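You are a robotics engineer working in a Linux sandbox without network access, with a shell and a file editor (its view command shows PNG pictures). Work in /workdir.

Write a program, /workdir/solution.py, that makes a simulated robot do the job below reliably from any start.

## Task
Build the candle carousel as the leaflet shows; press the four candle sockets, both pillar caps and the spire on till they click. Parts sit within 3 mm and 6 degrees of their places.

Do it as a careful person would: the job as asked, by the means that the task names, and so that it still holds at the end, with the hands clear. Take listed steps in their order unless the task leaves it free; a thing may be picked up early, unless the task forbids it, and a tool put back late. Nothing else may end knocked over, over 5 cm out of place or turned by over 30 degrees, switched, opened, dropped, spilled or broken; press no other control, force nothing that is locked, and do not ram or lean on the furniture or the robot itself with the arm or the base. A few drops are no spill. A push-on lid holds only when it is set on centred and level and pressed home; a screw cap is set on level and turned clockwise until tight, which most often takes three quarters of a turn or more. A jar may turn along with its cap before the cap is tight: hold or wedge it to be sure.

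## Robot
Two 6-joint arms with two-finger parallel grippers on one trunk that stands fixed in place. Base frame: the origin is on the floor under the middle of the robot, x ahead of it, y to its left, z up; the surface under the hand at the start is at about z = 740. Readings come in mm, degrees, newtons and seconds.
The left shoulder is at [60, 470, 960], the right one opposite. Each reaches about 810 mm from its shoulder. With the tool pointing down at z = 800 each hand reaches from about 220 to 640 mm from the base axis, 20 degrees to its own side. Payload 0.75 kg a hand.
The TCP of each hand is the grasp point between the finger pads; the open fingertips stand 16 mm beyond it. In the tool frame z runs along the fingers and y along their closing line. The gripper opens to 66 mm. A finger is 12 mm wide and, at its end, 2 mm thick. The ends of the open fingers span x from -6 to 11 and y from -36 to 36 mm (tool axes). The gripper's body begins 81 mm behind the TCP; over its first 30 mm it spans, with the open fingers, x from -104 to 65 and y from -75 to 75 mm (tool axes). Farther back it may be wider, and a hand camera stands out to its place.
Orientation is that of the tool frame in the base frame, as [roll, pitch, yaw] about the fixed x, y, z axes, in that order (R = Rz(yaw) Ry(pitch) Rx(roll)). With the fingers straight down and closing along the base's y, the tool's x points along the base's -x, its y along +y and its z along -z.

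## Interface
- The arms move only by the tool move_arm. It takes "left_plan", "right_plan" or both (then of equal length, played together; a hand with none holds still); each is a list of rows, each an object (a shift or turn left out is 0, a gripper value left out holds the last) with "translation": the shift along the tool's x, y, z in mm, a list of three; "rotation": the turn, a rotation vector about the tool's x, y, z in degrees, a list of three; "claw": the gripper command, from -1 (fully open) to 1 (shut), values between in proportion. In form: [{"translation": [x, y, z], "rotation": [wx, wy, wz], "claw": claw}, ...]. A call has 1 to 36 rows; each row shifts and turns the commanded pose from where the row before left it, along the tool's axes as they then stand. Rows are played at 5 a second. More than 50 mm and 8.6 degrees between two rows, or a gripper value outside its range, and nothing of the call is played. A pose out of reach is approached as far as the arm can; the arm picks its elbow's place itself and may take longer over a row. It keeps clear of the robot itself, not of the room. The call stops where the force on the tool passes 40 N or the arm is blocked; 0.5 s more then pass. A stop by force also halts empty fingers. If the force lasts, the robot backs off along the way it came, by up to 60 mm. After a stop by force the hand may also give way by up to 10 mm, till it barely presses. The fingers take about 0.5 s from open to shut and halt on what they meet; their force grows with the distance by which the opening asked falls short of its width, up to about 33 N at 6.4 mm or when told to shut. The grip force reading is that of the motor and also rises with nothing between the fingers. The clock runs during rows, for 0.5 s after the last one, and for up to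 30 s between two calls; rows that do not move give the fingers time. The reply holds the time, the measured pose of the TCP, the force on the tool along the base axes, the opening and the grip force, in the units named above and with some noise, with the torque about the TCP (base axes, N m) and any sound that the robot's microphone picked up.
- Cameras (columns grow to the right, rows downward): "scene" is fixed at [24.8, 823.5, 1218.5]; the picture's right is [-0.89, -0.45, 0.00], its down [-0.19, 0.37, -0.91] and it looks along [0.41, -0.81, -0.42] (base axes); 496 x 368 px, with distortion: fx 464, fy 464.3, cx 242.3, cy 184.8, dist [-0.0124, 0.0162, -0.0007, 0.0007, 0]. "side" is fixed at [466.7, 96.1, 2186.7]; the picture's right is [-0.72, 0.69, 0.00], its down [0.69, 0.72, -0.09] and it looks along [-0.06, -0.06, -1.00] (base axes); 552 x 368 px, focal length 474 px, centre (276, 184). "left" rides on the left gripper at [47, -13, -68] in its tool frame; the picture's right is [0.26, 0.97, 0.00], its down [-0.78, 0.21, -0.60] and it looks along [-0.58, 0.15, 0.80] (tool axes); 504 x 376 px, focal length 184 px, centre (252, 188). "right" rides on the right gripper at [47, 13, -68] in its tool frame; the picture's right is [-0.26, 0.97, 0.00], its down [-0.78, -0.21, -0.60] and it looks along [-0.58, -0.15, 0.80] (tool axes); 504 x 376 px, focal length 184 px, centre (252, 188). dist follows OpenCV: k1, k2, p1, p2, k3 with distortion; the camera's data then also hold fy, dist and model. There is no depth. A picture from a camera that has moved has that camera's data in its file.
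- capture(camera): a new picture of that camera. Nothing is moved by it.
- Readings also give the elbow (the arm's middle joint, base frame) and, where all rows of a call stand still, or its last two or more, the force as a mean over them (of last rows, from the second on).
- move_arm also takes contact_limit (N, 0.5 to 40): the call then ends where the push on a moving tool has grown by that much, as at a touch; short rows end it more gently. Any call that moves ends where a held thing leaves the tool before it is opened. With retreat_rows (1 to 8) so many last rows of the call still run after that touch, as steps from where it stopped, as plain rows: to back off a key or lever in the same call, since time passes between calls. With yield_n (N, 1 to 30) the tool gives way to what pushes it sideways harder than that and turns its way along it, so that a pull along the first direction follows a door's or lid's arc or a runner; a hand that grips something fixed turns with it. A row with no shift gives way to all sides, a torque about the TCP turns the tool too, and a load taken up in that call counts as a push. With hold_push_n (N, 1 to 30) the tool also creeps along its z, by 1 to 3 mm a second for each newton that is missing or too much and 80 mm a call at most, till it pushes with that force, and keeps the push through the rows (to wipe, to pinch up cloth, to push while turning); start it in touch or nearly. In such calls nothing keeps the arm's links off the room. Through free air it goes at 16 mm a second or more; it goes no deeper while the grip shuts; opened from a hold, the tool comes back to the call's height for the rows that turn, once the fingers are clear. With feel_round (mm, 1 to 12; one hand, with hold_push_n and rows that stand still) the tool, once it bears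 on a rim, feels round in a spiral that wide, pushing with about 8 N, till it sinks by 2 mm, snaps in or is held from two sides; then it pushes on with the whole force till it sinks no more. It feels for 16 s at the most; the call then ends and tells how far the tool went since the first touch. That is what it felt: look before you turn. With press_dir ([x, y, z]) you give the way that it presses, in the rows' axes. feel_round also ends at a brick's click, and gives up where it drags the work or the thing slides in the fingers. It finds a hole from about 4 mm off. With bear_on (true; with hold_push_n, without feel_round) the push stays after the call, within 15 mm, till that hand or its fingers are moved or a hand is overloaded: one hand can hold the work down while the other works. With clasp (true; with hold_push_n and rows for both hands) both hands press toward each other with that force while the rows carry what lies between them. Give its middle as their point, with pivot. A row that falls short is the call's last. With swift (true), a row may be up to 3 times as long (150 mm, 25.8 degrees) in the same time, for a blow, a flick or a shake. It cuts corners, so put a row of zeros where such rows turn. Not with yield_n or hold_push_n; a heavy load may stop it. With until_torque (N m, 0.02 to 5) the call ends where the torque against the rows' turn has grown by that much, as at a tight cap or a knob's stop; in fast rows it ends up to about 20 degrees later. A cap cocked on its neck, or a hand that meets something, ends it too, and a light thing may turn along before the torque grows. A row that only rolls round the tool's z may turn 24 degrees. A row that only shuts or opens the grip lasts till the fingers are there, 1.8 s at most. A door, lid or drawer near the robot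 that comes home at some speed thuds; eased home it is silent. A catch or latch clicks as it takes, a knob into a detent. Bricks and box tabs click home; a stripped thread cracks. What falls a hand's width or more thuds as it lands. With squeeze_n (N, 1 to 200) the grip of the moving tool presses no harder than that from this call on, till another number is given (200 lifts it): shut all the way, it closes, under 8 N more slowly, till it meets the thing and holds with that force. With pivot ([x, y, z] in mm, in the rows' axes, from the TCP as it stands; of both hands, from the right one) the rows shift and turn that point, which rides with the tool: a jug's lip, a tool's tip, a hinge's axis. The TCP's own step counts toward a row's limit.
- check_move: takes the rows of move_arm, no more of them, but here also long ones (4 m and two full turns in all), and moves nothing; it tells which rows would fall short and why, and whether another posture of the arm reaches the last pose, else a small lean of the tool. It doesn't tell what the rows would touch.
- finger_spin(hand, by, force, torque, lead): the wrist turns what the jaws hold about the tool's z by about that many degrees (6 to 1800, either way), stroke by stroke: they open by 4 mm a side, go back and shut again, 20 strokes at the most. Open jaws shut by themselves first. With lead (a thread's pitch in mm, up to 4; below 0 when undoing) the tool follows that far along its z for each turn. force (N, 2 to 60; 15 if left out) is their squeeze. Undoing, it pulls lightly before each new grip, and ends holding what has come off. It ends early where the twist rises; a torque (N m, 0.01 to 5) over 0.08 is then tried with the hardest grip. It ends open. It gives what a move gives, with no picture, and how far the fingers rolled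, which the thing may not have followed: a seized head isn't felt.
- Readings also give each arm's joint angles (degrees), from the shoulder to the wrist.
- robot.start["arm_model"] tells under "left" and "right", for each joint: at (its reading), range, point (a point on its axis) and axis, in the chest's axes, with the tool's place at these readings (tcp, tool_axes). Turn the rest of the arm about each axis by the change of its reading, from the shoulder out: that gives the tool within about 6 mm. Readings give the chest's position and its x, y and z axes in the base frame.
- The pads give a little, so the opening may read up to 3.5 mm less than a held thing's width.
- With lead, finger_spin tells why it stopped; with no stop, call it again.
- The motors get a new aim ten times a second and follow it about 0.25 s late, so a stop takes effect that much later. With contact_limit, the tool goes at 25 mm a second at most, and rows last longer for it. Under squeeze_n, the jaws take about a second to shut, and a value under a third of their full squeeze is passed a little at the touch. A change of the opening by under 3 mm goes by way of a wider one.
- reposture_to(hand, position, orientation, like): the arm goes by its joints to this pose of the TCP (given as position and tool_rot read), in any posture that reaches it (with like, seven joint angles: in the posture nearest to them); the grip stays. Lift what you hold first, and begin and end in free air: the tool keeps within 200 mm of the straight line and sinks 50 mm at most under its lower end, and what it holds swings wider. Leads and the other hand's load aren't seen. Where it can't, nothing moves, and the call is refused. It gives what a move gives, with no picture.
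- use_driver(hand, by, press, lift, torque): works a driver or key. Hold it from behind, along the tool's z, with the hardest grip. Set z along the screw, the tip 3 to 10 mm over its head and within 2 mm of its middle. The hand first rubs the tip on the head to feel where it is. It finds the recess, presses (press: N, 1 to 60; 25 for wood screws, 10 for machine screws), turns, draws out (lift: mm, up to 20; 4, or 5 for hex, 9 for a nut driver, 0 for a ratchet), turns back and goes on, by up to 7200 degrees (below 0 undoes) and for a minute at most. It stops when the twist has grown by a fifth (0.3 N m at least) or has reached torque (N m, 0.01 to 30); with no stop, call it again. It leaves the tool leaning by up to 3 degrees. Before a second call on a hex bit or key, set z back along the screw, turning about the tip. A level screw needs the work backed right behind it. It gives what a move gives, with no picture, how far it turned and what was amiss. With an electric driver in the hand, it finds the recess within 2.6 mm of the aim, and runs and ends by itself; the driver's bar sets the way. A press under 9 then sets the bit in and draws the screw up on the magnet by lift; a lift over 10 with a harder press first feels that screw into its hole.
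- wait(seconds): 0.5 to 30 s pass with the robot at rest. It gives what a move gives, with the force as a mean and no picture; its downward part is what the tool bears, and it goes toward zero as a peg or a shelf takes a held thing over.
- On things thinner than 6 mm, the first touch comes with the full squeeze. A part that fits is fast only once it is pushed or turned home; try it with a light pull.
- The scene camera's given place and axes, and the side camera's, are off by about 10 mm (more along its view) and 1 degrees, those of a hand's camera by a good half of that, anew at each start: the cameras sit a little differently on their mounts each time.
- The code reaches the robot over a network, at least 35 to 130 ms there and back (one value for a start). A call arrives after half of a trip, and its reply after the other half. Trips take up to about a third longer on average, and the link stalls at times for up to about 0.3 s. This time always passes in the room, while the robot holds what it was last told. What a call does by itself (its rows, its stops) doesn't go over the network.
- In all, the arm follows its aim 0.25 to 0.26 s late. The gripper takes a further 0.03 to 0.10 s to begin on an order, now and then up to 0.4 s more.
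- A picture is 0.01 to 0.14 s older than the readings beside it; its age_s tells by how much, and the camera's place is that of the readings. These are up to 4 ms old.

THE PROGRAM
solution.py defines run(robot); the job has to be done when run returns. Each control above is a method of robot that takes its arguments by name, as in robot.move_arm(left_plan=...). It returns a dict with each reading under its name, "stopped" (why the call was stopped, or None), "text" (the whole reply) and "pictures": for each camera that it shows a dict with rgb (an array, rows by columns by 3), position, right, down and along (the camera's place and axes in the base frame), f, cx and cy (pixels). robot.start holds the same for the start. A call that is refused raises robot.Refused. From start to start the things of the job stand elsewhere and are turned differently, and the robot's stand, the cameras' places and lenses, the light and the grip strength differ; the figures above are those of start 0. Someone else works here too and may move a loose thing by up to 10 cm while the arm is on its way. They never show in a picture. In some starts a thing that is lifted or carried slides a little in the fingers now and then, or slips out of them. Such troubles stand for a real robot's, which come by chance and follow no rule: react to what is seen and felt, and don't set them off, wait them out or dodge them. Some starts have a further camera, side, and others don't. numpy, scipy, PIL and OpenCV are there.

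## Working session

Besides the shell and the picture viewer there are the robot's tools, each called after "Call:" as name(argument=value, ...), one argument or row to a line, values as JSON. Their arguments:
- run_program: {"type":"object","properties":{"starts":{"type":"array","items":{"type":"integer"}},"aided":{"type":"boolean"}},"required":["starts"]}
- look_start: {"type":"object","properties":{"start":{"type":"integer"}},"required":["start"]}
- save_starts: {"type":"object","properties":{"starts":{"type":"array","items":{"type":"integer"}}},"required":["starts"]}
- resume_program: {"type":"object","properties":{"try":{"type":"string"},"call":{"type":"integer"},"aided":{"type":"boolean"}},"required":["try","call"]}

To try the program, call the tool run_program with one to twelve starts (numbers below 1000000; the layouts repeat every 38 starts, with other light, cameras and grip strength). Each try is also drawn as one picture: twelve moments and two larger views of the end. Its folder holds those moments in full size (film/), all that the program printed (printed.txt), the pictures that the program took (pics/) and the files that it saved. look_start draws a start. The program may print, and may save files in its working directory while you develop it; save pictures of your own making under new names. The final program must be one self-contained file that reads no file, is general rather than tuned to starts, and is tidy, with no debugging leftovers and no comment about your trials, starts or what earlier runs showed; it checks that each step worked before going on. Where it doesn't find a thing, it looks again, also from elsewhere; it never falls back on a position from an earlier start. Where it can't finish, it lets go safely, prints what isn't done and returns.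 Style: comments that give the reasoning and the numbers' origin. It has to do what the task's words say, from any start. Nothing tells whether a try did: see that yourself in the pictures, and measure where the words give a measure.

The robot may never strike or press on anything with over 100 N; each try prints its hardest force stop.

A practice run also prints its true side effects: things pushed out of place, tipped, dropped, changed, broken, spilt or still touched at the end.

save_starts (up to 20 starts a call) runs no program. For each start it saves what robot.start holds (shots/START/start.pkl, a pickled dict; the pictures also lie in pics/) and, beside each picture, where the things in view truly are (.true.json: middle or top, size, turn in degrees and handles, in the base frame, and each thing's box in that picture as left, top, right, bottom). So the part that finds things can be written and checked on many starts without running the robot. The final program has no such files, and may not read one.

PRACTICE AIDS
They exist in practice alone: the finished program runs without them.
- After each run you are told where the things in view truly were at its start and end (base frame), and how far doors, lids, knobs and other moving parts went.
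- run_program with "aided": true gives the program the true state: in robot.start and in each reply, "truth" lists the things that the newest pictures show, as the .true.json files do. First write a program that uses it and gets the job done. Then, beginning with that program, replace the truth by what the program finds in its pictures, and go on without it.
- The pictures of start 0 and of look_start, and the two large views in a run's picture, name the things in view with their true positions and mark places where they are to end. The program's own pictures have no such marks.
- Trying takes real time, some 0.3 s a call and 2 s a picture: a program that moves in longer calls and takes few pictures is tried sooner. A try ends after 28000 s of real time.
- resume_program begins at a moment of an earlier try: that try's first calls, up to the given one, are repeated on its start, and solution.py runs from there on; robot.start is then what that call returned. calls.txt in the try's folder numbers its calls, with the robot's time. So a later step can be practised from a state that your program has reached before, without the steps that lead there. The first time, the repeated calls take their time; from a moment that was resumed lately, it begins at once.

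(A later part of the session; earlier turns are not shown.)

```bash
cd /workdir; cat src/p4b_finding.py src/p5_calibration.py src/p6_planning.py src/p7_bench.py
```

```text
# ---------------------------------------------------------------------------
# Finding. Colours from many views are laid over each other on a grid of the table.
# Where they match a shape's footprint, the shape's edges are looked for.
# ---------------------------------------------------------------------------
CELL = 4.0
GRID = np.stack(np.meshgrid(np.arange(180, 840, CELL), np.arange(-660, 661, CELL), [TABLE], indexing="ij"), -1)[:, :, 0]
LEAST_SCORE = 0.24  # a thing that is there scores 0.3 to 0.8, clutter and bare table less
IN_REACH = np.minimum(*(norm((GRID - shoulder(side))[..., :2]) for side in SIDES)) < 800


def from_above(views, colours, height):
    """A map over GRID of how far the views agree on some colours at a height over the table."""
    total, count = np.zeros(GRID.shape[:2]), np.full(GRID.shape[:2], 0.2)
    for view in views:
        pixels = view.project(GRID[view.coverage] + height * UP)
        total[view.coverage] += sample(view.colour_of(colours), pixels)
        count += view.coverage
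    return total / count


def footprint(points, corner, size):
    """The cells that the points' hull covers, in a grid of that size whose first cell is at corner."""
    mask = np.zeros(size, np.uint8)
    hull = cv2.convexHull(((points - corner)[:, 1::-1] * 4 / CELL).round().astype(np.int32))
    return cv2.fillConvexPoly(mask, hull, 1, shift=2)


def taken_by(things):
    return sum((footprint(thing.skin, GRID[0, 0], GRID.shape[:2]) for thing in things), 0 * GRID[..., 0]) > 0


def standing_attitudes(shape):
    return turn(2, np.arange(0, 180 if shape in (BAR, *STOCK) else 1, 10) * DEG)


def candidates(shape, attitudes, views, allowed, count):
    """The poses at which the shape's footprint best matches its colours, with the match (0 to 1)."""
    level = np.percentile(carry(attitudes[0], shape.skin)[:, 2], 60)
    colour = from_above(views, shape.colours, level).astype(np.float32)
    half = int(shape.size / CELL) + 6
    matches = []
    for attitude in attitudes:
        inner = footprint(carry(attitude, shape.skin), -half * CELL, (2 * half + 1,) * 2)
        outer = cv2.dilate(inner, np.ones((9, 9))) - cv2.dilate(inner, np.ones((3, 3)))
        matches.append(cv2.filter2D(colour, -1, inner / inner.sum() - outer / outer.sum()))
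    match, best, found = np.max(matches, 0) * allowed, np.argmax(matches, 0), []
    while len(found) < count and match.max() > 0.08:
        cell = np.unravel_index(match.argmax(), match.shape)
        found.append((shift(GRID[cell]) @ attitudes[best[cell]], match[cell]))
        match[norm(GRID - GRID[cell]) < max(0.6 * shape.size, 20)] = 0
    return found


def best_views(thing, views, others, count=4):
    """The views that show the most of a thing's outline."""
    shown = [len(view.outline(thing, others, 4)[1]) for view in views]
    return [views[i] for i in np.argsort(shown)[::-1][:count] if shown[i]]


def find(shape, attitudes, views, others, allowed, count=5):
    """Things of a shape that the views may show where no other thing is, as (score, thing), best first."""
    found = []
    for pose, match in candidates(shape, attitudes, views, allowed & ~taken_by(others), count):
        thing = Thing(shape, pose)
        near = best_views(thing, views, others)
        slack = 6 + shape.size / 12
        search(thing, near, others, [slack, slack, 0, 0, 0, 7 * DEG * (len(attitudes) > 1)],
               (shape.symmetry or 0) / 2 * (len(attitudes) == 1), shape.middle)
        found.append((search(thing, near, others, [2, 2, 1.5, 0, 0, 0], count=60), thing))
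        TRACE("    candidate", shape.name, origin(thing.pose), match, found[-1][0], len(near))
    found.sort(key=lambda pair: -pair[0])
    return [(score, thing) for i, (score, thing) in enumerate(found) if score > LEAST_SCORE
            and all(norm(thing.middle - better.middle) > shape.size for _, better in found[:i])]


def table_depth(views):
    """A map over GRID of how far each cell lies behind the table's front edge."""
    rise = np.gradient(cv2.GaussianBlur(from_above(views, ["table"], 0), (0, 0), 1), axis=0)
    columns = np.flatnonzero(abs(GRID[0, :, 1]) < 450)
    lines = itertools.product(range(len(GRID) // 2), np.linspace(-0.15, 0.15, 31))
    row, slope = max(lines, key=lambda line: rise[
        (line[0] + line[1] * GRID[0, columns, 1] / CELL).round().astype(int).clip(0), columns].sum())
    return GRID[..., 0] - GRID[row, 0, 0] - slope * GRID[..., 1]

# ---------------------------------------------------------------------------
# Calibration. The base, seen from many postures, is the gauge from which each
# arm's joint offsets and camera mount are worked out anew at every start.
# ---------------------------------------------------------------------------
# Typical sizes of the twelve errors of an arm.
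ERROR_SIZES = np.r_[np.array([1.2, 0.6, 0.6, 2.5, 2.5, 1.5]) * DEG, [5.0] * 3, [0.4 * DEG] * 3]


class Calibration:
    def __init__(self, arms, base):
        self.arms, self.base = arms, base
        self.sightings = []  # (view, index into places, base's pose in the camera, weight matrix)
        self.places = []     # x, y and yaw of each place in which the base has stood
        self.base_moved()

    def base_moved(self):
        self.places.append(np.r_[origin(self.base.pose)[:2], yaw_of(self.base.pose)])

    def views(self, arm):
        return [view for view, *_ in self.sightings if view.arm is arm]

    def add(self, view, others=()):
        """Measures the base in one view on its own and, if that is sound, solves again."""
        view.recalibrate()
        others = [other for other in others if other is not self.base]
        spots = candidates(BASE, standing_attitudes(BASE), [view], norm(GRID - origin(self.base.pose)) < 60, 1)
        if not spots or view.shows(self.base.skin).mean() < 0.55:
            return False
        seen = Thing(BASE, standing(origin(spots[0][0]), yaw_of(self.base.pose)))
        loose = {seen: (seen.pose, 18 * UP, [30, 30, 30, 0.1, 0.1, 10])}
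        fit(loose, [view], others, (12, 8, 5, 3))
        search(seen, [view], others, np.zeros(6), BASE.symmetry / 2)
        (confirmed,), matrix = fit(loose, [view], others, (5, 3, 2, 1.5))
        covariance = inverse(matrix)[:6, :6]
        TRACE("sighting", view.arm.side, confirmed, np.sqrt(np.diag(covariance)) * [1, 1, 1, 57, 57, 57])
        # The yaw is known to half a degree only where several holes are in view.
        if confirmed < 0.6 or covariance[5, 5] > (0.5 * DEG) ** 2:
            return False
        self.sightings.append((view, len(self.places) - 1, inverse(view.pose) @ seen.pose,
                               np.linalg.cholesky(inverse(covariance)).T))
        self.solve()
        return True

    def misses(self, unknowns):
        errors, places = unknowns[:24].reshape(2, 12) * ERROR_SIZES, unknowns[24:].reshape(-1, 3)
        rows = []
        for view, index, relative, weight in self.sightings:
            seen = camera_pose(view.arm.side, view.reading, errors[self.arms.index(view.arm)]) @ relative
            x, y, yaw = places[index]
            rows.append(weight @ np.r_[carry(seen, 18 * UP) - [x, y, TABLE + 18], -seen[1, 2], seen[0, 2],
                                       wrap(yaw_of(seen) - yaw, BASE.symmetry)])
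        return np.array(rows)

    def solve(self):
        """Gauss-Newton steps in which a sighting that disagrees with the rest loses its weight."""
        yaws = np.array([yaw_of(camera_pose(view.arm.side, view.reading, view.arm.errors) @ relative)
                         for view, index, relative, _ in self.sightings if index == len(self.places) - 1])
        self.places[-1][2] = min(yaws, key=lambda yaw: abs(wrap(yaws - yaw, BASE.symmetry)).sum())
        unknowns = np.concatenate([arm.errors / ERROR_SIZES for arm in self.arms] + self.places)
        prior = (np.arange(len(unknowns)) < 24).astype(float)
        for tolerance in (100, 25, 8, 5):
            misses = self.misses(unknowns)
            slopes = np.array([(self.misses(unknowns + step) - misses).ravel() / 1e-4
                               for step in 1e-4 * np.eye(len(unknowns))])
            trusted = slopes * np.repeat(1 / (1 + (norm(misses) / tolerance) ** 2), 6)
            unknowns -= np.linalg.solve(trusted @ slopes.T + np.diag(prior + 1e-6),
                                        trusted @ misses.ravel() + prior * unknowns)
        for arm, errors in zip(self.arms, unknowns[:24].reshape(2, 12)):
            arm.errors = errors * ERROR_SIZES
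        self.places = list(unknowns[24:].reshape(-1, 3))
        self.base.pose = standing(np.r_[self.places[-1][:2], TABLE], self.places[-1][2])
        self.residuals = norm(self.misses(unknowns))



# ---------------------------------------------------------------------------
# Planning: how far a posture keeps from everything, which postures suit a job,
# and by which way the arm gets there.
# ---------------------------------------------------------------------------
# Roughly how many mm some part of the hand travels for a radian of each joint.
JOINT_LEVERS = np.array([600, 550, 400, 150, 220, 110])
# The spindle in its rack is the tallest thing on the table.
ABOVE_EVERYTHING = TABLE + 200


def forearm_points(frames):
    elbow, wrist = origin(frames[2]), origin(frames[3])
    return np.stack([wrist + share * (elbow - wrist) for share in np.linspace(0.1, 1, 8)], -2)


def strain(q):
    """A cost for postures near a joint's limit or with the wrist rolled far round."""
    room = np.minimum(q - JOINT_LOW, JOINT_HIGH - q)
    cost = (12 * DEG / (room.clip(0) + 6 * DEG)) ** 2
    return np.where(room.min(-1) > 0, cost.sum(-1) + 0.25 * q[..., 3] ** 2 + 0.3 * q[..., 5] ** 2, np.inf)


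class Space:
    """The room as one arm has to respect it, for one opening and one load.

    rival is the other arm, load is (shape, its pose in the tool).
    The very ends of the fingers are left out: they are meant to come close to what is below.
    """

    def __init__(self, side, opening, things, rival=None, load=None, floor=TABLE):
        self.side, self.floor = side, floor
        self.solids, self.probes = hand_shape(side, round(opening), 8)[0], hand_shape(side, round(opening), 2)[1]
        if load:
            self.solids = np.r_[self.solids, load[0].bulk @ inverse(load[1])]
            self.probes = np.r_[self.probes, carry(load[1], load[0].skin[::3])]
        self.points = np.concatenate([np.zeros((0, 3))] + [thing.skin for thing in things])
        self.broad = np.concatenate([[solid(box_corners((0, 2000), (-2000, 2000), (0, floor)))]]
                                    + [thing.shape.broad @ inverse(thing.pose) for thing in things])
        if rival:
            frames = joint_frames(rival.side, rival.q)
            solids, points = hand_shape(rival.side, round(rival.opening))
            # The other arm counts as 12 mm bigger all round, as both arms are off a little.
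            cube = box_corners(*[(-1, 1)] * 3)
            self.points = np.r_[self.points, carry(frames[-1], points + 12 * unit(points - [0, 0, -100])),
                                (forearm_points(frames)[:, None] + 35 * cube).reshape(-1, 3)]
            self.broad = np.r_[self.broad, (solids - [0, 0, 0, 12]) @ inverse(frames[-1])]

    def clearance(self, q, far=45):
        """The least distance (mm, up to far) from anything, for each of a list of postures."""
        frames = joint_frames(self.side, q)
        low, high = self.probes.min(0) - far, self.probes.max(0) + far
        gaps = []
        for tool, forearm in zip(frames[-1], forearm_points(frames)):
            local = (self.points - origin(tool)) @ tool[:3, :3]
            local = local[((local > low) & (local < high)).all(1)]
            tall = self.points[self.points[:, 2] > forearm[:, 2].min() - far - 35]
            gaps.append(min(distance_to(self.solids, local).min(initial=far),
                            distance_to(self.broad, carry(tool, self.probes)).min(),
                            cdist(tall, forearm).min(initial=far + 35) - 35))
        return np.array(gaps)

    def best(self, poses, costs=0.0, rise=(0,), least=3, comfortable=10, judge=lambda pose: 0):
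        """(cost, pose) of the best tool pose that can also be lifted by each height in rise.

        Poses are looked into in the order of their cheap costs, till none can win any more.
        """
        q = backward(self.side, lift(np.array(rise, float))[:, None] @ poses)
        costs = costs + strain(q).max(0)
        winner = np.inf, None
        for i in np.argsort(costs):
            if costs[i] >= winner[0]:
                break
            gap = self.clearance(q[:, i]).min()
            if gap > least:
                total = costs[i] + max((comfortable / gap) ** 3 - 0.6, 0)
                total += judge(poses[i]) if total < winner[0] else 0
                winner = min(winner, (total, poses[i]), key=lambda pair: pair[0])
        return winner

    def havens(self, q, extra):
        """Postures above and behind a given one, and so many extra ones anywhere around it."""
        pose = forward(self.side, q)
        back, inward = -pose[:3, 2], -heading(q[0])
        steps = [35 * UP, 80 * UP, 150 * UP, 230 * UP, 45 * back, 110 * back, 190 * back,
                 70 * inward + 20 * UP, 60 * inward + 150 * UP, 130 * inward + 220 * UP]
        scattered = np.random.default_rng(0).normal([0, 0, 50, 0, 0, 0], [60, 60, 50, 0.2, 0.2, 0.3], (extra, 6))
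        poses = np.r_[shift(steps) @ pose, nudged(pose, np.r_[scattered, np.zeros((1, 6))])[:extra]]
        postures = backward(self.side, poses)
        postures = postures[(joint_room(postures) > -5 * DEG) & (origin(poses)[:, 2] < TABLE + 380)]
        return postures[self.clearance(postures) > 4]

    def route(self, start, goal, extra=0):
        """Postures a few mm apart from start to goal, and the clearance of each.

        The cheapest chain of straight joint moves is taken, where nearness to things makes a
        move dear. Moves are only looked into once they are part of the cheapest chain.
        """
        nodes = np.r_[[start, goal], self.havens(start, extra), self.havens(goal, extra),
                      [np.r_[q[0], np.array([-5, 75, 0, 90, 0]) * DEG] for q in (start, goal)]]
        lengths = norm((nodes[:, None] - nodes) * JOINT_LEVERS)
        costs = (lengths + 30) * (1 - np.eye(len(nodes)))
        least = min(3 if extra else 8, self.clearance(nodes[:2]).min() - 1.5)
        checked = {}
        while True:
            previous = dijkstra(costs, indices=1, return_predecessors=True)[1]
            if previous[0] < 0 and extra:
                raise Trouble(f"the {self.side} arm has no free way")
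            if previous[0] < 0:
                return self.route(start, goal, 50)
            chain = [0]
            while chain[-1] != 1:
                chain.append(previous[chain[-1]])
            moves = list(zip(chain, chain[1:]))
            if all(move in checked for move in moves):
                return [np.concatenate(column) for column in zip(*(checked[move] for move in moves))]
            for a, b in set(moves) - set(checked):
                path = np.linspace(nodes[a], nodes[b], int(lengths[a, b] / 4) + 2)
                marks, gaps = [0], list(self.clearance(path[:1]))
                while marks[-1] < len(path) - 1 and gaps[-1] > least:
                    marks.append(min(marks[-1] + 1 + int(max(gaps[-1], 0) / 6), len(path) - 1))
                    gaps.extend(self.clearance(path[marks[-1:]]))
                gaps = np.interp(np.arange(len(path)), marks, gaps)
                checked[a, b], checked[b, a] = (path, gaps), (path[::-1], gaps[::-1])
                dearness = np.mean(np.maximum(40 / gaps.clip(2), 1) ** 2.5) if gaps.min() > least else np.inf
                costs[a, b] = costs[b, a] = lengths[a, b] * dearness + 30


def paced(path, gaps):
    """Picks the rows of a path: short ones near things, where the arm must not cut corners."""
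    run = np.r_[0, np.cumsum(norm(np.diff(path, axis=0) * JOINT_LEVERS))]
    limits = np.clip(0.9 * gaps, 6, 40)
    limits[[0, -1]] = 3
    # A stride grows or shrinks by about 6 mm a row, which keeps the soft joints from swinging.
    strides = np.sqrt((limits ** 2 + 12 * abs(run - run[:, None])).min(1))
    rows = np.r_[0, np.cumsum(np.diff(run) / strides[1:])]
    marks = np.linspace(0, rows[-1], int(rows[-1]) + 2)[1:]
    return np.array([np.interp(marks, rows, angles) for angles in path.T]).T


# ---------------------------------------------------------------------------
# The bench: both arms, the things known so far, and looking at them.
# ---------------------------------------------------------------------------
# Survey poses as (reach, bearing toward the middle, hand's yaw off that bearing, tilt).
# Together they show each spot within the arms' reach at least twice. The first is the rest.
SURVEY = [(320, 0, 25, -8), (450, 3, 10, -8), (525, 12, 25, 5), (545, 38, -5, 8), (480, 57, -30, -5),
          (380, 32, 30, -10)]
SURVEY_HEIGHT = ABOVE_EVERYTHING + 60


def survey_pose(side, reach, inward, yaw, tilt):
    sign = -SIDES[side] * DEG
    place = shoulder(side) + reach * heading(sign * inward)
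    return shift([*place[:2], SURVEY_HEIGHT]) @ hand_attitude(sign * (inward + yaw), tilt * DEG)


class Bench:
    def __init__(self, robot):
        self.robot = robot
        self.arms = [Arm(robot, side) for side in SIDES]
        self.things, self.missing, self.prepared, self.patience = [], [], False, 4
        self.floor = ABOVE_EVERYTHING  # hands stay above this; it drops once the things are known
        self.random = np.random.default_rng(0)
        self.base = self.calibration = None

    def other(self, arm):
        return self.arms[1 - self.arms.index(arm)]

    def space(self, arm, opening=None, alone=False):
        """The room for an arm with what it holds; alone leaves the other arm out."""
        for holder in self.arms:
            if holder.held:
                holder.held.pose = holder.pose @ holder.grip
        return Space(arm.side, opening or arm.opening, [thing for thing in self.things if thing is not arm.held],
                     None if alone else self.other(arm), arm.held and (arm.held.shape, arm.grip), self.floor)

    def travel(self, arm, pose, descent=0, first=True):
        """Goes to a tool pose, the last so many mm straight down so that the slack is taken up.

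        If this arm comes first, the other one is sent to its rest when it is in the way.
        """
        above = lift(float(descent)) @ pose
        goal = backward(arm.side, above)
        path, gaps = self.space(arm, alone=first).route(arm.q, goal)
        if first and (self.space(arm).clearance(path[::-3]) < np.minimum(gaps[::-3] - 3, 15)).any():
            self.rest(self.other(arm))
            path, gaps = self.space(arm).route(arm.q, goal)
        arm.follow([*paced(path, gaps), *arm.line_to(pose, 4, above)])
        TRACE("  travel", arm.side, origin(pose), "gap", gaps.min(), "miss", step_between(arm.pose, pose) * [1, 1, 1, 57, 57, 57], "t", arm.reply["clock"])

    def rest(self, arm):
        pose = survey_pose(arm.side, *SURVEY[0])
        if norm(origin(arm.pose - pose)) > 20:
            self.travel(arm, pose, first=False)

    def picture(self, arm):
        reply = self.robot.capture(camera=arm.side)
        SNAP(self, arm, reply)
        return View(arm, reply["pictures"][arm.side], self.arms)

    def viewpoint(self, arm, points, distance, wish, spare=0.0):
        """A free tool pose from which the camera has the points in sight.

        wish(eyes, postures) adds to the candidates' costs. What lies within spare mm before
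        a point does not count as hiding it.
        """
        target, mount, other = points.mean(0), origin(camera_mount(arm.side, arm.errors)), self.other(arm)
        yaw, tilt, roll, ahead, aside = self.random.uniform(
            [-80, -15, -25, 0, -25], [80, 70, 25, 36, 25], (4000, 5)).T * DEG
        ranges = self.random.uniform(0.9, 2.2, 4000)
        attitudes = hand_attitude(bearing(target - shoulder(arm.side)) + yaw, tilt) @ turn(0, roll)
        eyes = target - distance * ranges[:, None] * (attitudes @ turn(1, -ahead) @ turn(0, aside))[:, :3, 2]
        poses = shift(eyes) @ attitudes @ shift(-mount)
        if not other.held and norm((origin(other.pose) - target)[:2]) < 220:
            self.rest(other)

        def blindness(pose):
            eye = carry(pose, mount)
            hands = np.r_[hand_shape(arm.side, FULL_OPENING)[0][:2] @ inverse(pose),
                          hand_shape(other.side, round(other.opening))[0] @ inverse(other.pose)]
            spared = points + spare * unit(eye - points)
            blockers = in_the_way(self.things, eye, target, norm(points - target).max())
            return 8 * (hidden(eye, spared, hands, 3) | hidden(eye, spared, blockers)).mean()

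        costs = 3 * (ranges - 1) ** 2 + wish(eyes, backward(arm.side, poses))
        space = self.space(arm, FULL_OPENING)
        cost, pose = space.best(poses, costs, least=15, comfortable=25, judge=blindness)
        TRACE("  viewpoint", arm.side, cost, pose is not None and norm(carry(pose, mount) - target), pose is not None and blindness(pose))
        if pose is None:
            raise Trouble(f"the {arm.side} hand has no place to look from")
        return pose

    def look_from(self, arm, pose):
        self.travel(arm, pose, first=not self.other(arm).held)
        if arm.opening < FULL_OPENING - 3:
            arm.set_opening(FULL_OPENING)
        return self.picture(arm)

    def survey(self):
        views = []
        for arm in self.arms:
            self.rest(arm)
        for arm in self.arms:
            self.rest(self.other(arm))
            views += [self.look_from(arm, survey_pose(arm.side, *entry)) for entry in SURVEY]
        return views

    def calibrate(self, arm, count, distance):
        """Looks at the base from postures unlike the earlier ones till count sightings are sound."""
        def sameness(eyes, postures):
            earlier = [view.reading for view in views + self.calibration.views(arm)] + [arm.reading]
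            return -6 * cdist(postures[:, 1:], np.array(earlier)[:, 1:]).min(1).clip(0, 1.3)

        views = []
        while len(self.calibration.views(arm)) < count:
            if len(views) > 2 * count:
                raise Trouble(f"the {arm.side} camera gets no clear pictures of the base")
            self.rest(self.other(arm))
            rim = carry(self.base.pose, ring(85, 20, 12))
            views.append(self.look_from(arm, self.viewpoint(arm, rim, distance, sameness)))
            self.calibration.add(views[-1], self.things)
        return views

    def stocked(self, pose, rack_shape, views):
        """A rack at a pose with all that belongs in it, and how well the views bear out the latter."""
        rack = Thing(rack_shape, pose)
        stock = [Thing(shape, pose @ slot, rack) for shape, slot in STOCK[rack_shape]]
        expected = np.array([origin(part.pose) for part in stock])
        scores = [search(part, best_views(part, views, stock + [rack], 3), stock + [rack],
                         [10, 10, 0, 0, 0, 0], (part.shape.symmetry or 0) / 2, count=300) for part in stock]
        # A board's upper and lower edges are easily confused, so the stock tells its place best.
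        rack.pose = shift(np.median([origin(part.pose) for part in stock] - expected, axis=0)) @ pose
        return np.mean(scores), [rack] + stock

    def inventory(self, views):
        """All things of the kit as the views show them, and the shapes that are still missing."""
        self.depth = table_depth(views)
        allowed, things, missing = IN_REACH & (self.depth > 0), [self.base], []
        boards = find(CANDLE_RACK, standing_attitudes(CANDLE_RACK), views, things, allowed, 4)
        for shape in STOCK:
            score, found = max((self.stocked(board.pose @ turn(2, yaw), shape, best_views(board, views, [], 6))
                                for _, board in boards[:3] for yaw in (0, np.pi)),
                               key=lambda pair: pair[0], default=(0, []))
            TRACE("  rack", shape.name, score)
            if score > LEAST_SCORE:
                things += found
            else:
                missing.append(shape)
        for shape, count in LOOSE_PARTS.items():
            found = find(shape, standing_attitudes(shape), views, things, allowed, count + 3)[:count]
            things += [thing for _, thing in found]
            missing += [shape] * (count - len(found))
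        return things, missing

    def get_bearings(self):
        """Calibrates both arms and finds the kit, with further looks for whatever is missing."""
        views = self.survey()
        spots = candidates(BASE, standing_attitudes(BASE), views, IN_REACH, 1)
        if not spots:
            raise Trouble("the base is not to be seen")
        self.base = Thing(BASE, spots[0][0])
        self.calibration = Calibration(self.arms, self.base)
        for view in views:
            self.calibration.add(view)
        for arm in self.arms[::-1]:
            views += self.calibrate(arm, 6, 300)
        for view in views:
            view.recalibrate()
        self.things, missing = self.inventory(views)
        if missing:
            raise Trouble("not to be seen: " + ", ".join(shape.name for shape in missing))
        self.floor = TABLE
        for arm in self.arms:
            self.calibrate(arm, 9, 180)
        for view in views:
            view.recalibrate()
        for thing in self.things[1:]:
            search(thing, best_views(thing, views, self.things), self.things, [4, 4, 1.5, 0, 0, 0], count=100)
```

```bash
cd /workdir; cat src/p8_handling.py
```

```text
# ---------------------------------------------------------------------------
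# Handling: taking a part and putting it somewhere.
# ---------------------------------------------------------------------------
PINCH = np.array([2.5, 0.0, 8.0])  # the middle of the pads' ends, in the tool's frame
TILTS = np.array([0, 12, 22, 30, 38, 46, 54]) * DEG
FINGER_ROOM = 16  # how much wider than a part the fingers come and go
HOVER = 7.0       # a part is lined up this far over the mouth that it is to enter

# width: between the pads. pinches: where on the part, the best first; the fingertips end
# about 9 mm lower. depth: from the first entry till home. clicks: has to be pressed home.
Handling = collections.namedtuple("Handling", "width pinches depth clicks")
HANDLING = {
    SOCKET: Handling(18, [(0, 0, 23)], 8, True),
    BUSH: Handling(20, [(0, 0, 22)], 14, False),
    TURNTABLE: Handling(8, [(0, 0, 125), (0, 0, 143)], 15, False),
    TREE: Handling(20.7, [(0, 0, 32)], 6, False),
    PILLAR: Handling(15.8, [(0, 0, 90), (0, 0, 120)], 14, False),
    CANDLE: Handling(12.8, [(0, 0, 52)], 15, False),
    BAR: Handling(21.5, [(-22, 0, 11.5), (22, 0, 11.5)], 20, False),
    CAP: Handling(19.7, [(0, 0, 12.5)], 10, True),
    FAN: Handling(23.8, [(0, 0, 29)], 41, False),
    SPIRE: Handling(13.8, [(0, 0, 12.5)], 9, True),
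}


class Seat:
    """Where a part is to go: in by a mouth, given in its hosts' frames, and down by depth.

    The cross bar has two hosts, which also set its yaw, and gets to them via a seat on the
    spindle. A spot on the table has no host.
    """

    def __init__(self, hosts, mouth, depth, yaw=None):
        self.hosts, self.local, self.depth, self.given_yaw = hosts, np.array(mouth, float), depth, yaw
        self.entry = self

    @property
    def mouth(self):
        return np.mean([carry(host.pose, self.local) for host in self.hosts] or [self.local], axis=0)

    @property
    def yaw(self):
        return bearing(carry(self.hosts[0].pose - self.hosts[1].pose, self.local)) if self.hosts[1:] else self.given_yaw

    @property
    def home(self):
        return self.mouth - self.depth * UP

    def poses(self):
        """The poses that a part may have once it is home."""
        return standing(self.home, np.arange(0, 360, 10) * DEG if self.yaw is None else self.yaw + np.r_[0, np.pi])

    def rises(self):
        """Heights over home, up to that from which the part comes straight down."""
        top = self.entry.mouth[2] - self.home[2] + HOVER + 8
        return np.linspace(0, top, 2 + int(top / 25))


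def grasps(shape):
    """Ways to hold a shape, as (cost, the tool's pose in its frame).

    Some tilt lets the hand's camera see under the part; a lot makes the wrist yield.
    """
    return [(0.4 * rank + (tilt / (26 * DEG) - 1) ** 2, shift(pinch) @ hand_attitude(0, tilt) @ shift(-PINCH))
            for rank, pinch in enumerate(HANDLING[shape].pinches) for tilt in TILTS]


def like_poses(part):
    """The poses that look the same to the fingers as the part's own."""
    return part.pose @ turn(2, np.arange(0, 360, 180 if part.shape is BAR else 10) * DEG)


class Handler(Bench):
    def ways(self, arm, shape, poses, rises, obstacles, wanted=None):
        """Per grasp of a shape, the best (cost, tool pose) for holding it at one of the poses."""
        space = Space(arm.side, HANDLING[shape].width + FINGER_ROOM, obstacles)
        return [space.best(poses @ hand, rise=rises) if wanted in (None, k) else (np.inf, None)
                for k, (_, hand) in enumerate(grasps(shape))]

    def ways_to_take(self, arm, part, ghosts=(), wanted=None):
        obstacles = [thing for thing in (*self.things, *ghosts) if thing is not part]
        return self.ways(arm, part.shape, like_poses(part), (0, 15, 30), obstacles, wanted)

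    def ways_to_put(self, arm, shape, seat, ghosts=()):
        return self.ways(arm, shape, seat.poses(), seat.rises(), [*self.things, *ghosts])

    def riders(self, thing):
        """All that stands in a thing, and in that."""
        direct = [other for other in self.things if other.support is thing]
        return direct + [rider for other in direct for rider in self.riders(other)]

    def relocate(self, thing, pose, but=()):
        """Notes a thing's new pose; its riders go along."""
        change = pose @ inverse(thing.pose)
        for moved in [thing] + self.riders(thing):
            if moved not in but:
                moved.pose = change @ moved.pose

    def refit(self, doubts, views, **options):
        """fit(), with the things' riders carried along. Returns how much of each was confirmed."""
        before = {thing: thing.pose for thing in doubts}
        confirmed = fit(doubts, views, self.things, **options)[0]
        TRACE("   fit", *[x for t, p in before.items() for x in (t.shape.name, step_between(p, t.pose) * [1, 1, 1, 57, 57, 57])], confirmed * 100)
        for thing in doubts:
            after, thing.pose = thing.pose, before[thing]
            self.relocate(thing, after, set(doubts) - {thing})
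        return confirmed

    def measure(self, part, views, spread):
        """Looks for a part within spread mm of where it was and fits it; false if it is not there."""
        twist = (part.shape.symmetry or 0) / 2
        probe = Thing(part.shape, part.pose)
        others = [thing for thing in self.things if thing is not part]
        score = search(probe, views, others, [spread, spread, 1, 0, 0, 0], min(twist, spread * DEG), count=300)
        TRACE("   measure", part.shape.name, score, origin(probe.pose - part.pose))
        if score < 0.8 * LEAST_SCORE:
            return False
        self.relocate(part, probe.pose)
        leaning = 2 * DEG if part.support else 0.3 * DEG
        return self.refit({part: (part.pose, 0 * UP, [3, 3, 1.5, leaning, leaning, 0.1 * twist])}, views)[0] > 0.35

    def inspect(self, arm, part, pose):
        """Measures a part from near the tool pose that is to take it. Returns the view."""
        def detour(eyes, postures):
            return norm((postures - backward(arm.side, pose)) * JOINT_LEVERS) / 100

        points = carry(part.pose, part.shape.skin[::len(part.shape.skin) // 15] * [0.7, 0.7, 1])
        view = self.look_from(arm, self.viewpoint(arm, points, 150 + 0.6 * part.shape.size, detour, spare=30))
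        if not self.measure(part, [view], 10):
            raise Lost(part)
        return view

    def grab(self, arm, part, pose, earlier):
        """Shuts the fingers on a part, at a tool pose that moves along with the last look at it."""
        width = HANDLING[part.shape].width
        pinched = carry(inverse(part.pose) @ pose, PINCH)
        arm.set_opening(width + FINGER_ROOM)
        self.travel(arm, lift(22.0) @ pose, 8)
        if not self.measure(part, [self.picture(arm), earlier], 3):
            raise Lost(part)
        target = carry(part.pose, pinched)
        arm.follow(arm.line_to(shift(target + 3 * UP - carry(pose, PINCH)) @ pose, 4))
        miss = arm.settle(PINCH, target, 0.8)
        if norm(miss) > 4:
            raise Trouble(f"the fingers do not get round the {part.shape.name}")
        arm.set_opening(0, 5)
        TRACE("  shut", arm.opening, miss, "moved", carry(arm.pose, PINCH) - target)
        if not width - 4.5 < arm.opening < width + 3:
            raise Trouble(f"the fingers missed the {part.shape.name}")
        arm.grip = inverse(arm.pose) @ part.pose
        arm.grip[1, 3] -= carry(arm.grip, pinched)[1]  # the pads centre it

    def take(self, arm, part, grasp):
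        pose = self.ways_to_take(arm, part, wanted=grasp)[grasp][1]
        view = self.inspect(arm, part, pose)
        pose = self.ways_to_take(arm, part, wanted=grasp)[grasp][1]
        if pose is None:
            raise Trouble(f"the {part.shape.name} cannot be taken as planned")
        self.grab(arm, part, pose, view)
        arm.held, part.support, part.seat = part, None, None
        self.rise(arm, 28)
        self.check_grip(arm)

    def check_grip(self, arm):
        """Fingers that have shut further than the part is wide have lost it."""
        part = arm.held
        if arm.opening < 3:
            part.pose = arm.pose @ arm.grip
            arm.held = arm.grip = None
            raise Lost(part)

    def rise(self, arm, height):
        arm.follow(arm.line_to(lift(float(height)) @ arm.pose, 4))

    def let_go(self, arm, shape):
        """Slackens, opens and lifts the fingers off a part."""
        arm.press(PINCH, np.zeros(3))
        if arm.held:
            arm.held.pose = arm.pose @ arm.grip
        arm.held = arm.grip = None
        arm.set_opening(HANDLING[shape].width + FINGER_ROOM, 4)
        self.rise(arm, 25)

    def watch(self, observer, seat):
        """Puts the free hand's camera where it sees the mouth from the side, low down."""
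        holder = self.other(observer)
        own_eye = origin(camera_pose(holder.side, holder.reading, holder.errors))

        def wish(eyes, postures):
            rays = unit(eyes - seat.mouth)
            across = np.cos(bearing(rays) - bearing(own_eye - seat.mouth))
            return 3 * across ** 4 + 6 * (rays[:, 2] - 0.45) ** 2 + norm((postures - observer.q) * JOINT_LEVERS) / 600

        mouths = [carry(host.pose, seat.local) for host in seat.hosts]
        points = np.concatenate([mouth + ring(6, z, 4) for mouth in mouths for z in (1, HOVER, HOVER + 10)])
        return self.look_from(observer, self.viewpoint(observer, points, 150, wish, 22))

    def gauge(self, part, seat, views):
        """Measures the carousel and a part at its seat, from both hands at once."""
        doubts = {self.base: (on_table(self.base.pose), 18 * UP, [5, 5, 2, 0.4 * DEG, 0.4 * DEG, 3 * DEG])}
        if self.refit(doubts, views, reaches=(8, 5, 3, 2), view_doubt=(1.5, 0.25))[0] < 0.6:
            raise Lost(self.base)
        pinched = np.array(HANDLING[part.shape].pinches[0])
        expected = part.pose
        score = search(part, views, self.things, np.r_[[3] * 3, [4 * DEG] * 3], pivot=pinched)
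        doubts = {part: (expected, pinched, [3, 3, 3, 5 * DEG, 5 * DEG, 5 * DEG * bool(part.shape.symmetry)])}
        for host in seat.hosts:
            if host is not self.base:
                doubts[host] = host.pose, 0 * UP, [0.7, 0.7, 0.7, 2 * DEG, 2 * DEG, 20 * DEG * bool(host.shape.symmetry)]
        confirmed = self.refit(doubts, views, reaches=(4, 3, 2, 1.5))
        TRACE("   gauge", score, "off", origin(part.pose) - seat.home, "lean", lean(part.pose) / DEG, [round(lean(h.pose) / DEG, 1) for h in seat.hosts])
        return confirmed[0] > 0.35

    def line_up(self, arm, seat):
        """Brings the held part upright over the mouth, by what both cameras show."""
        part = arm.held
        for _ in range(5):
            self.check_grip(arm)
            part.pose = arm.pose @ arm.grip
            if not self.gauge(part, seat, [self.picture(arm), self.picture(self.other(arm))]):
                raise Trouble(f"the {part.shape.name} is not seen in the fingers")
            arm.grip = inverse(arm.pose) @ part.pose
            skew = 0 if seat.yaw is None else wrap(seat.yaw - yaw_of(part.pose), np.pi)
            goal = standing(seat.mouth + HOVER * UP, yaw_of(part.pose) + skew)
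            miss = origin(goal - part.pose)
            if lean(part.pose) > 1.8 * DEG or abs(skew) > 0.6 * DEG or miss[2] > HOVER - 3:
                goal = goal @ inverse(arm.grip)
                arm.follow([*arm.line_to(lift(6.0) @ goal, 4), *arm.line_to(goal, 3, lift(6.0) @ goal)])
                continue
            arm.settle(origin(arm.grip), origin(goal) - max(miss[2], 0) * UP, 0.6)
            if norm(miss[:2]) < 3:  # so short a shift can be trusted to the joints' readings
                return

    def lower(self, arm, seat):
        """Feels the held part down through the mouth till it stops. Returns how far it is from home.

        It has stopped when it is 5 mm short of its aim: about 3.5 N, enough for a chamfer to guide it.
        """
        foot, mouth = origin(arm.grip), seat.mouth
        level = carry(arm.pose, foot)[2]
        while True:
            now = carry(arm.pose, foot)
            sunk = mouth[2] - now[2]
            if now[2] - level > 5 or sunk > seat.depth + 4:
                TRACE("  lowered", sunk, "of", seat.depth, now - mouth, arm.clicked)
                return seat.depth - sunk
            level -= 2.5 if -5 < sunk < 4 or sunk > seat.depth - 7 else 4.5
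            arm.inch(foot, np.r_[mouth[:2] if sunk < 4 else (now + mouth)[:2] / 2, level], level > mouth[2] + 1)

    def press_home(self, arm):
        """Presses the held part down, harder and harder, till it clicks."""
        for force in (5, 9, 13, 17, 21, 25):
            if arm.clicked:
                break
            arm.press(PINCH, -force * UP)
            TRACE("  press", force, carry(arm.pose, origin(arm.grip)), arm.clicked)
        arm.press(PINCH, np.zeros(3))
        return arm.clicked

    def insert(self, arm, seat, clicks):
        for _ in range(4):
            self.line_up(arm, seat)
            arm.clicked = False
            left = self.lower(arm, seat)
            if clicks:
                if left < seat.depth - 1 and self.press_home(arm):
                    return
            elif left < seat.depth / 2:
                return
            self.rise(arm, seat.mouth[2] + HOVER + 2 - carry(arm.pose, origin(arm.grip))[2])
        raise Trouble(f"the {arm.held.shape.name} does not go in")

    def put(self, arm, seat, clicks=False):
        part, observer = arm.held, self.other(arm)
        space = Space(arm.side, HANDLING[part.shape].width + FINGER_ROOM, [t for t in self.things if t is not part])
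        pose = space.best(seat.poses() @ inverse(arm.grip), rise=seat.rises(), least=1)[1]
        if pose is None:
            raise Trouble(f"the {part.shape.name} cannot be put down as it is held")
        self.travel(arm, shift(seat.entry.mouth + HOVER * UP - seat.home) @ pose, 8)
        self.check_grip(arm)
        if not seat.hosts:
            self.lower(arm, seat)
            self.let_go(arm, part.shape)
            part.pose = on_table(part.pose)
            return
        if seat.entry is not seat:
            self.watch(observer, seat.entry)
            self.insert(arm, seat.entry, False)
        self.watch(observer, seat)
        self.insert(arm, seat, clicks)
        self.let_go(arm, part.shape)
        part.pose, part.support = standing([*seat.home[:2], origin(part.pose)[2]], yaw_of(part.pose)), seat.hosts[0]
        part.seat = seat
        if not self.gauge(part, seat, [self.picture(arm), self.picture(observer)]):
            raise Lost(part)
```

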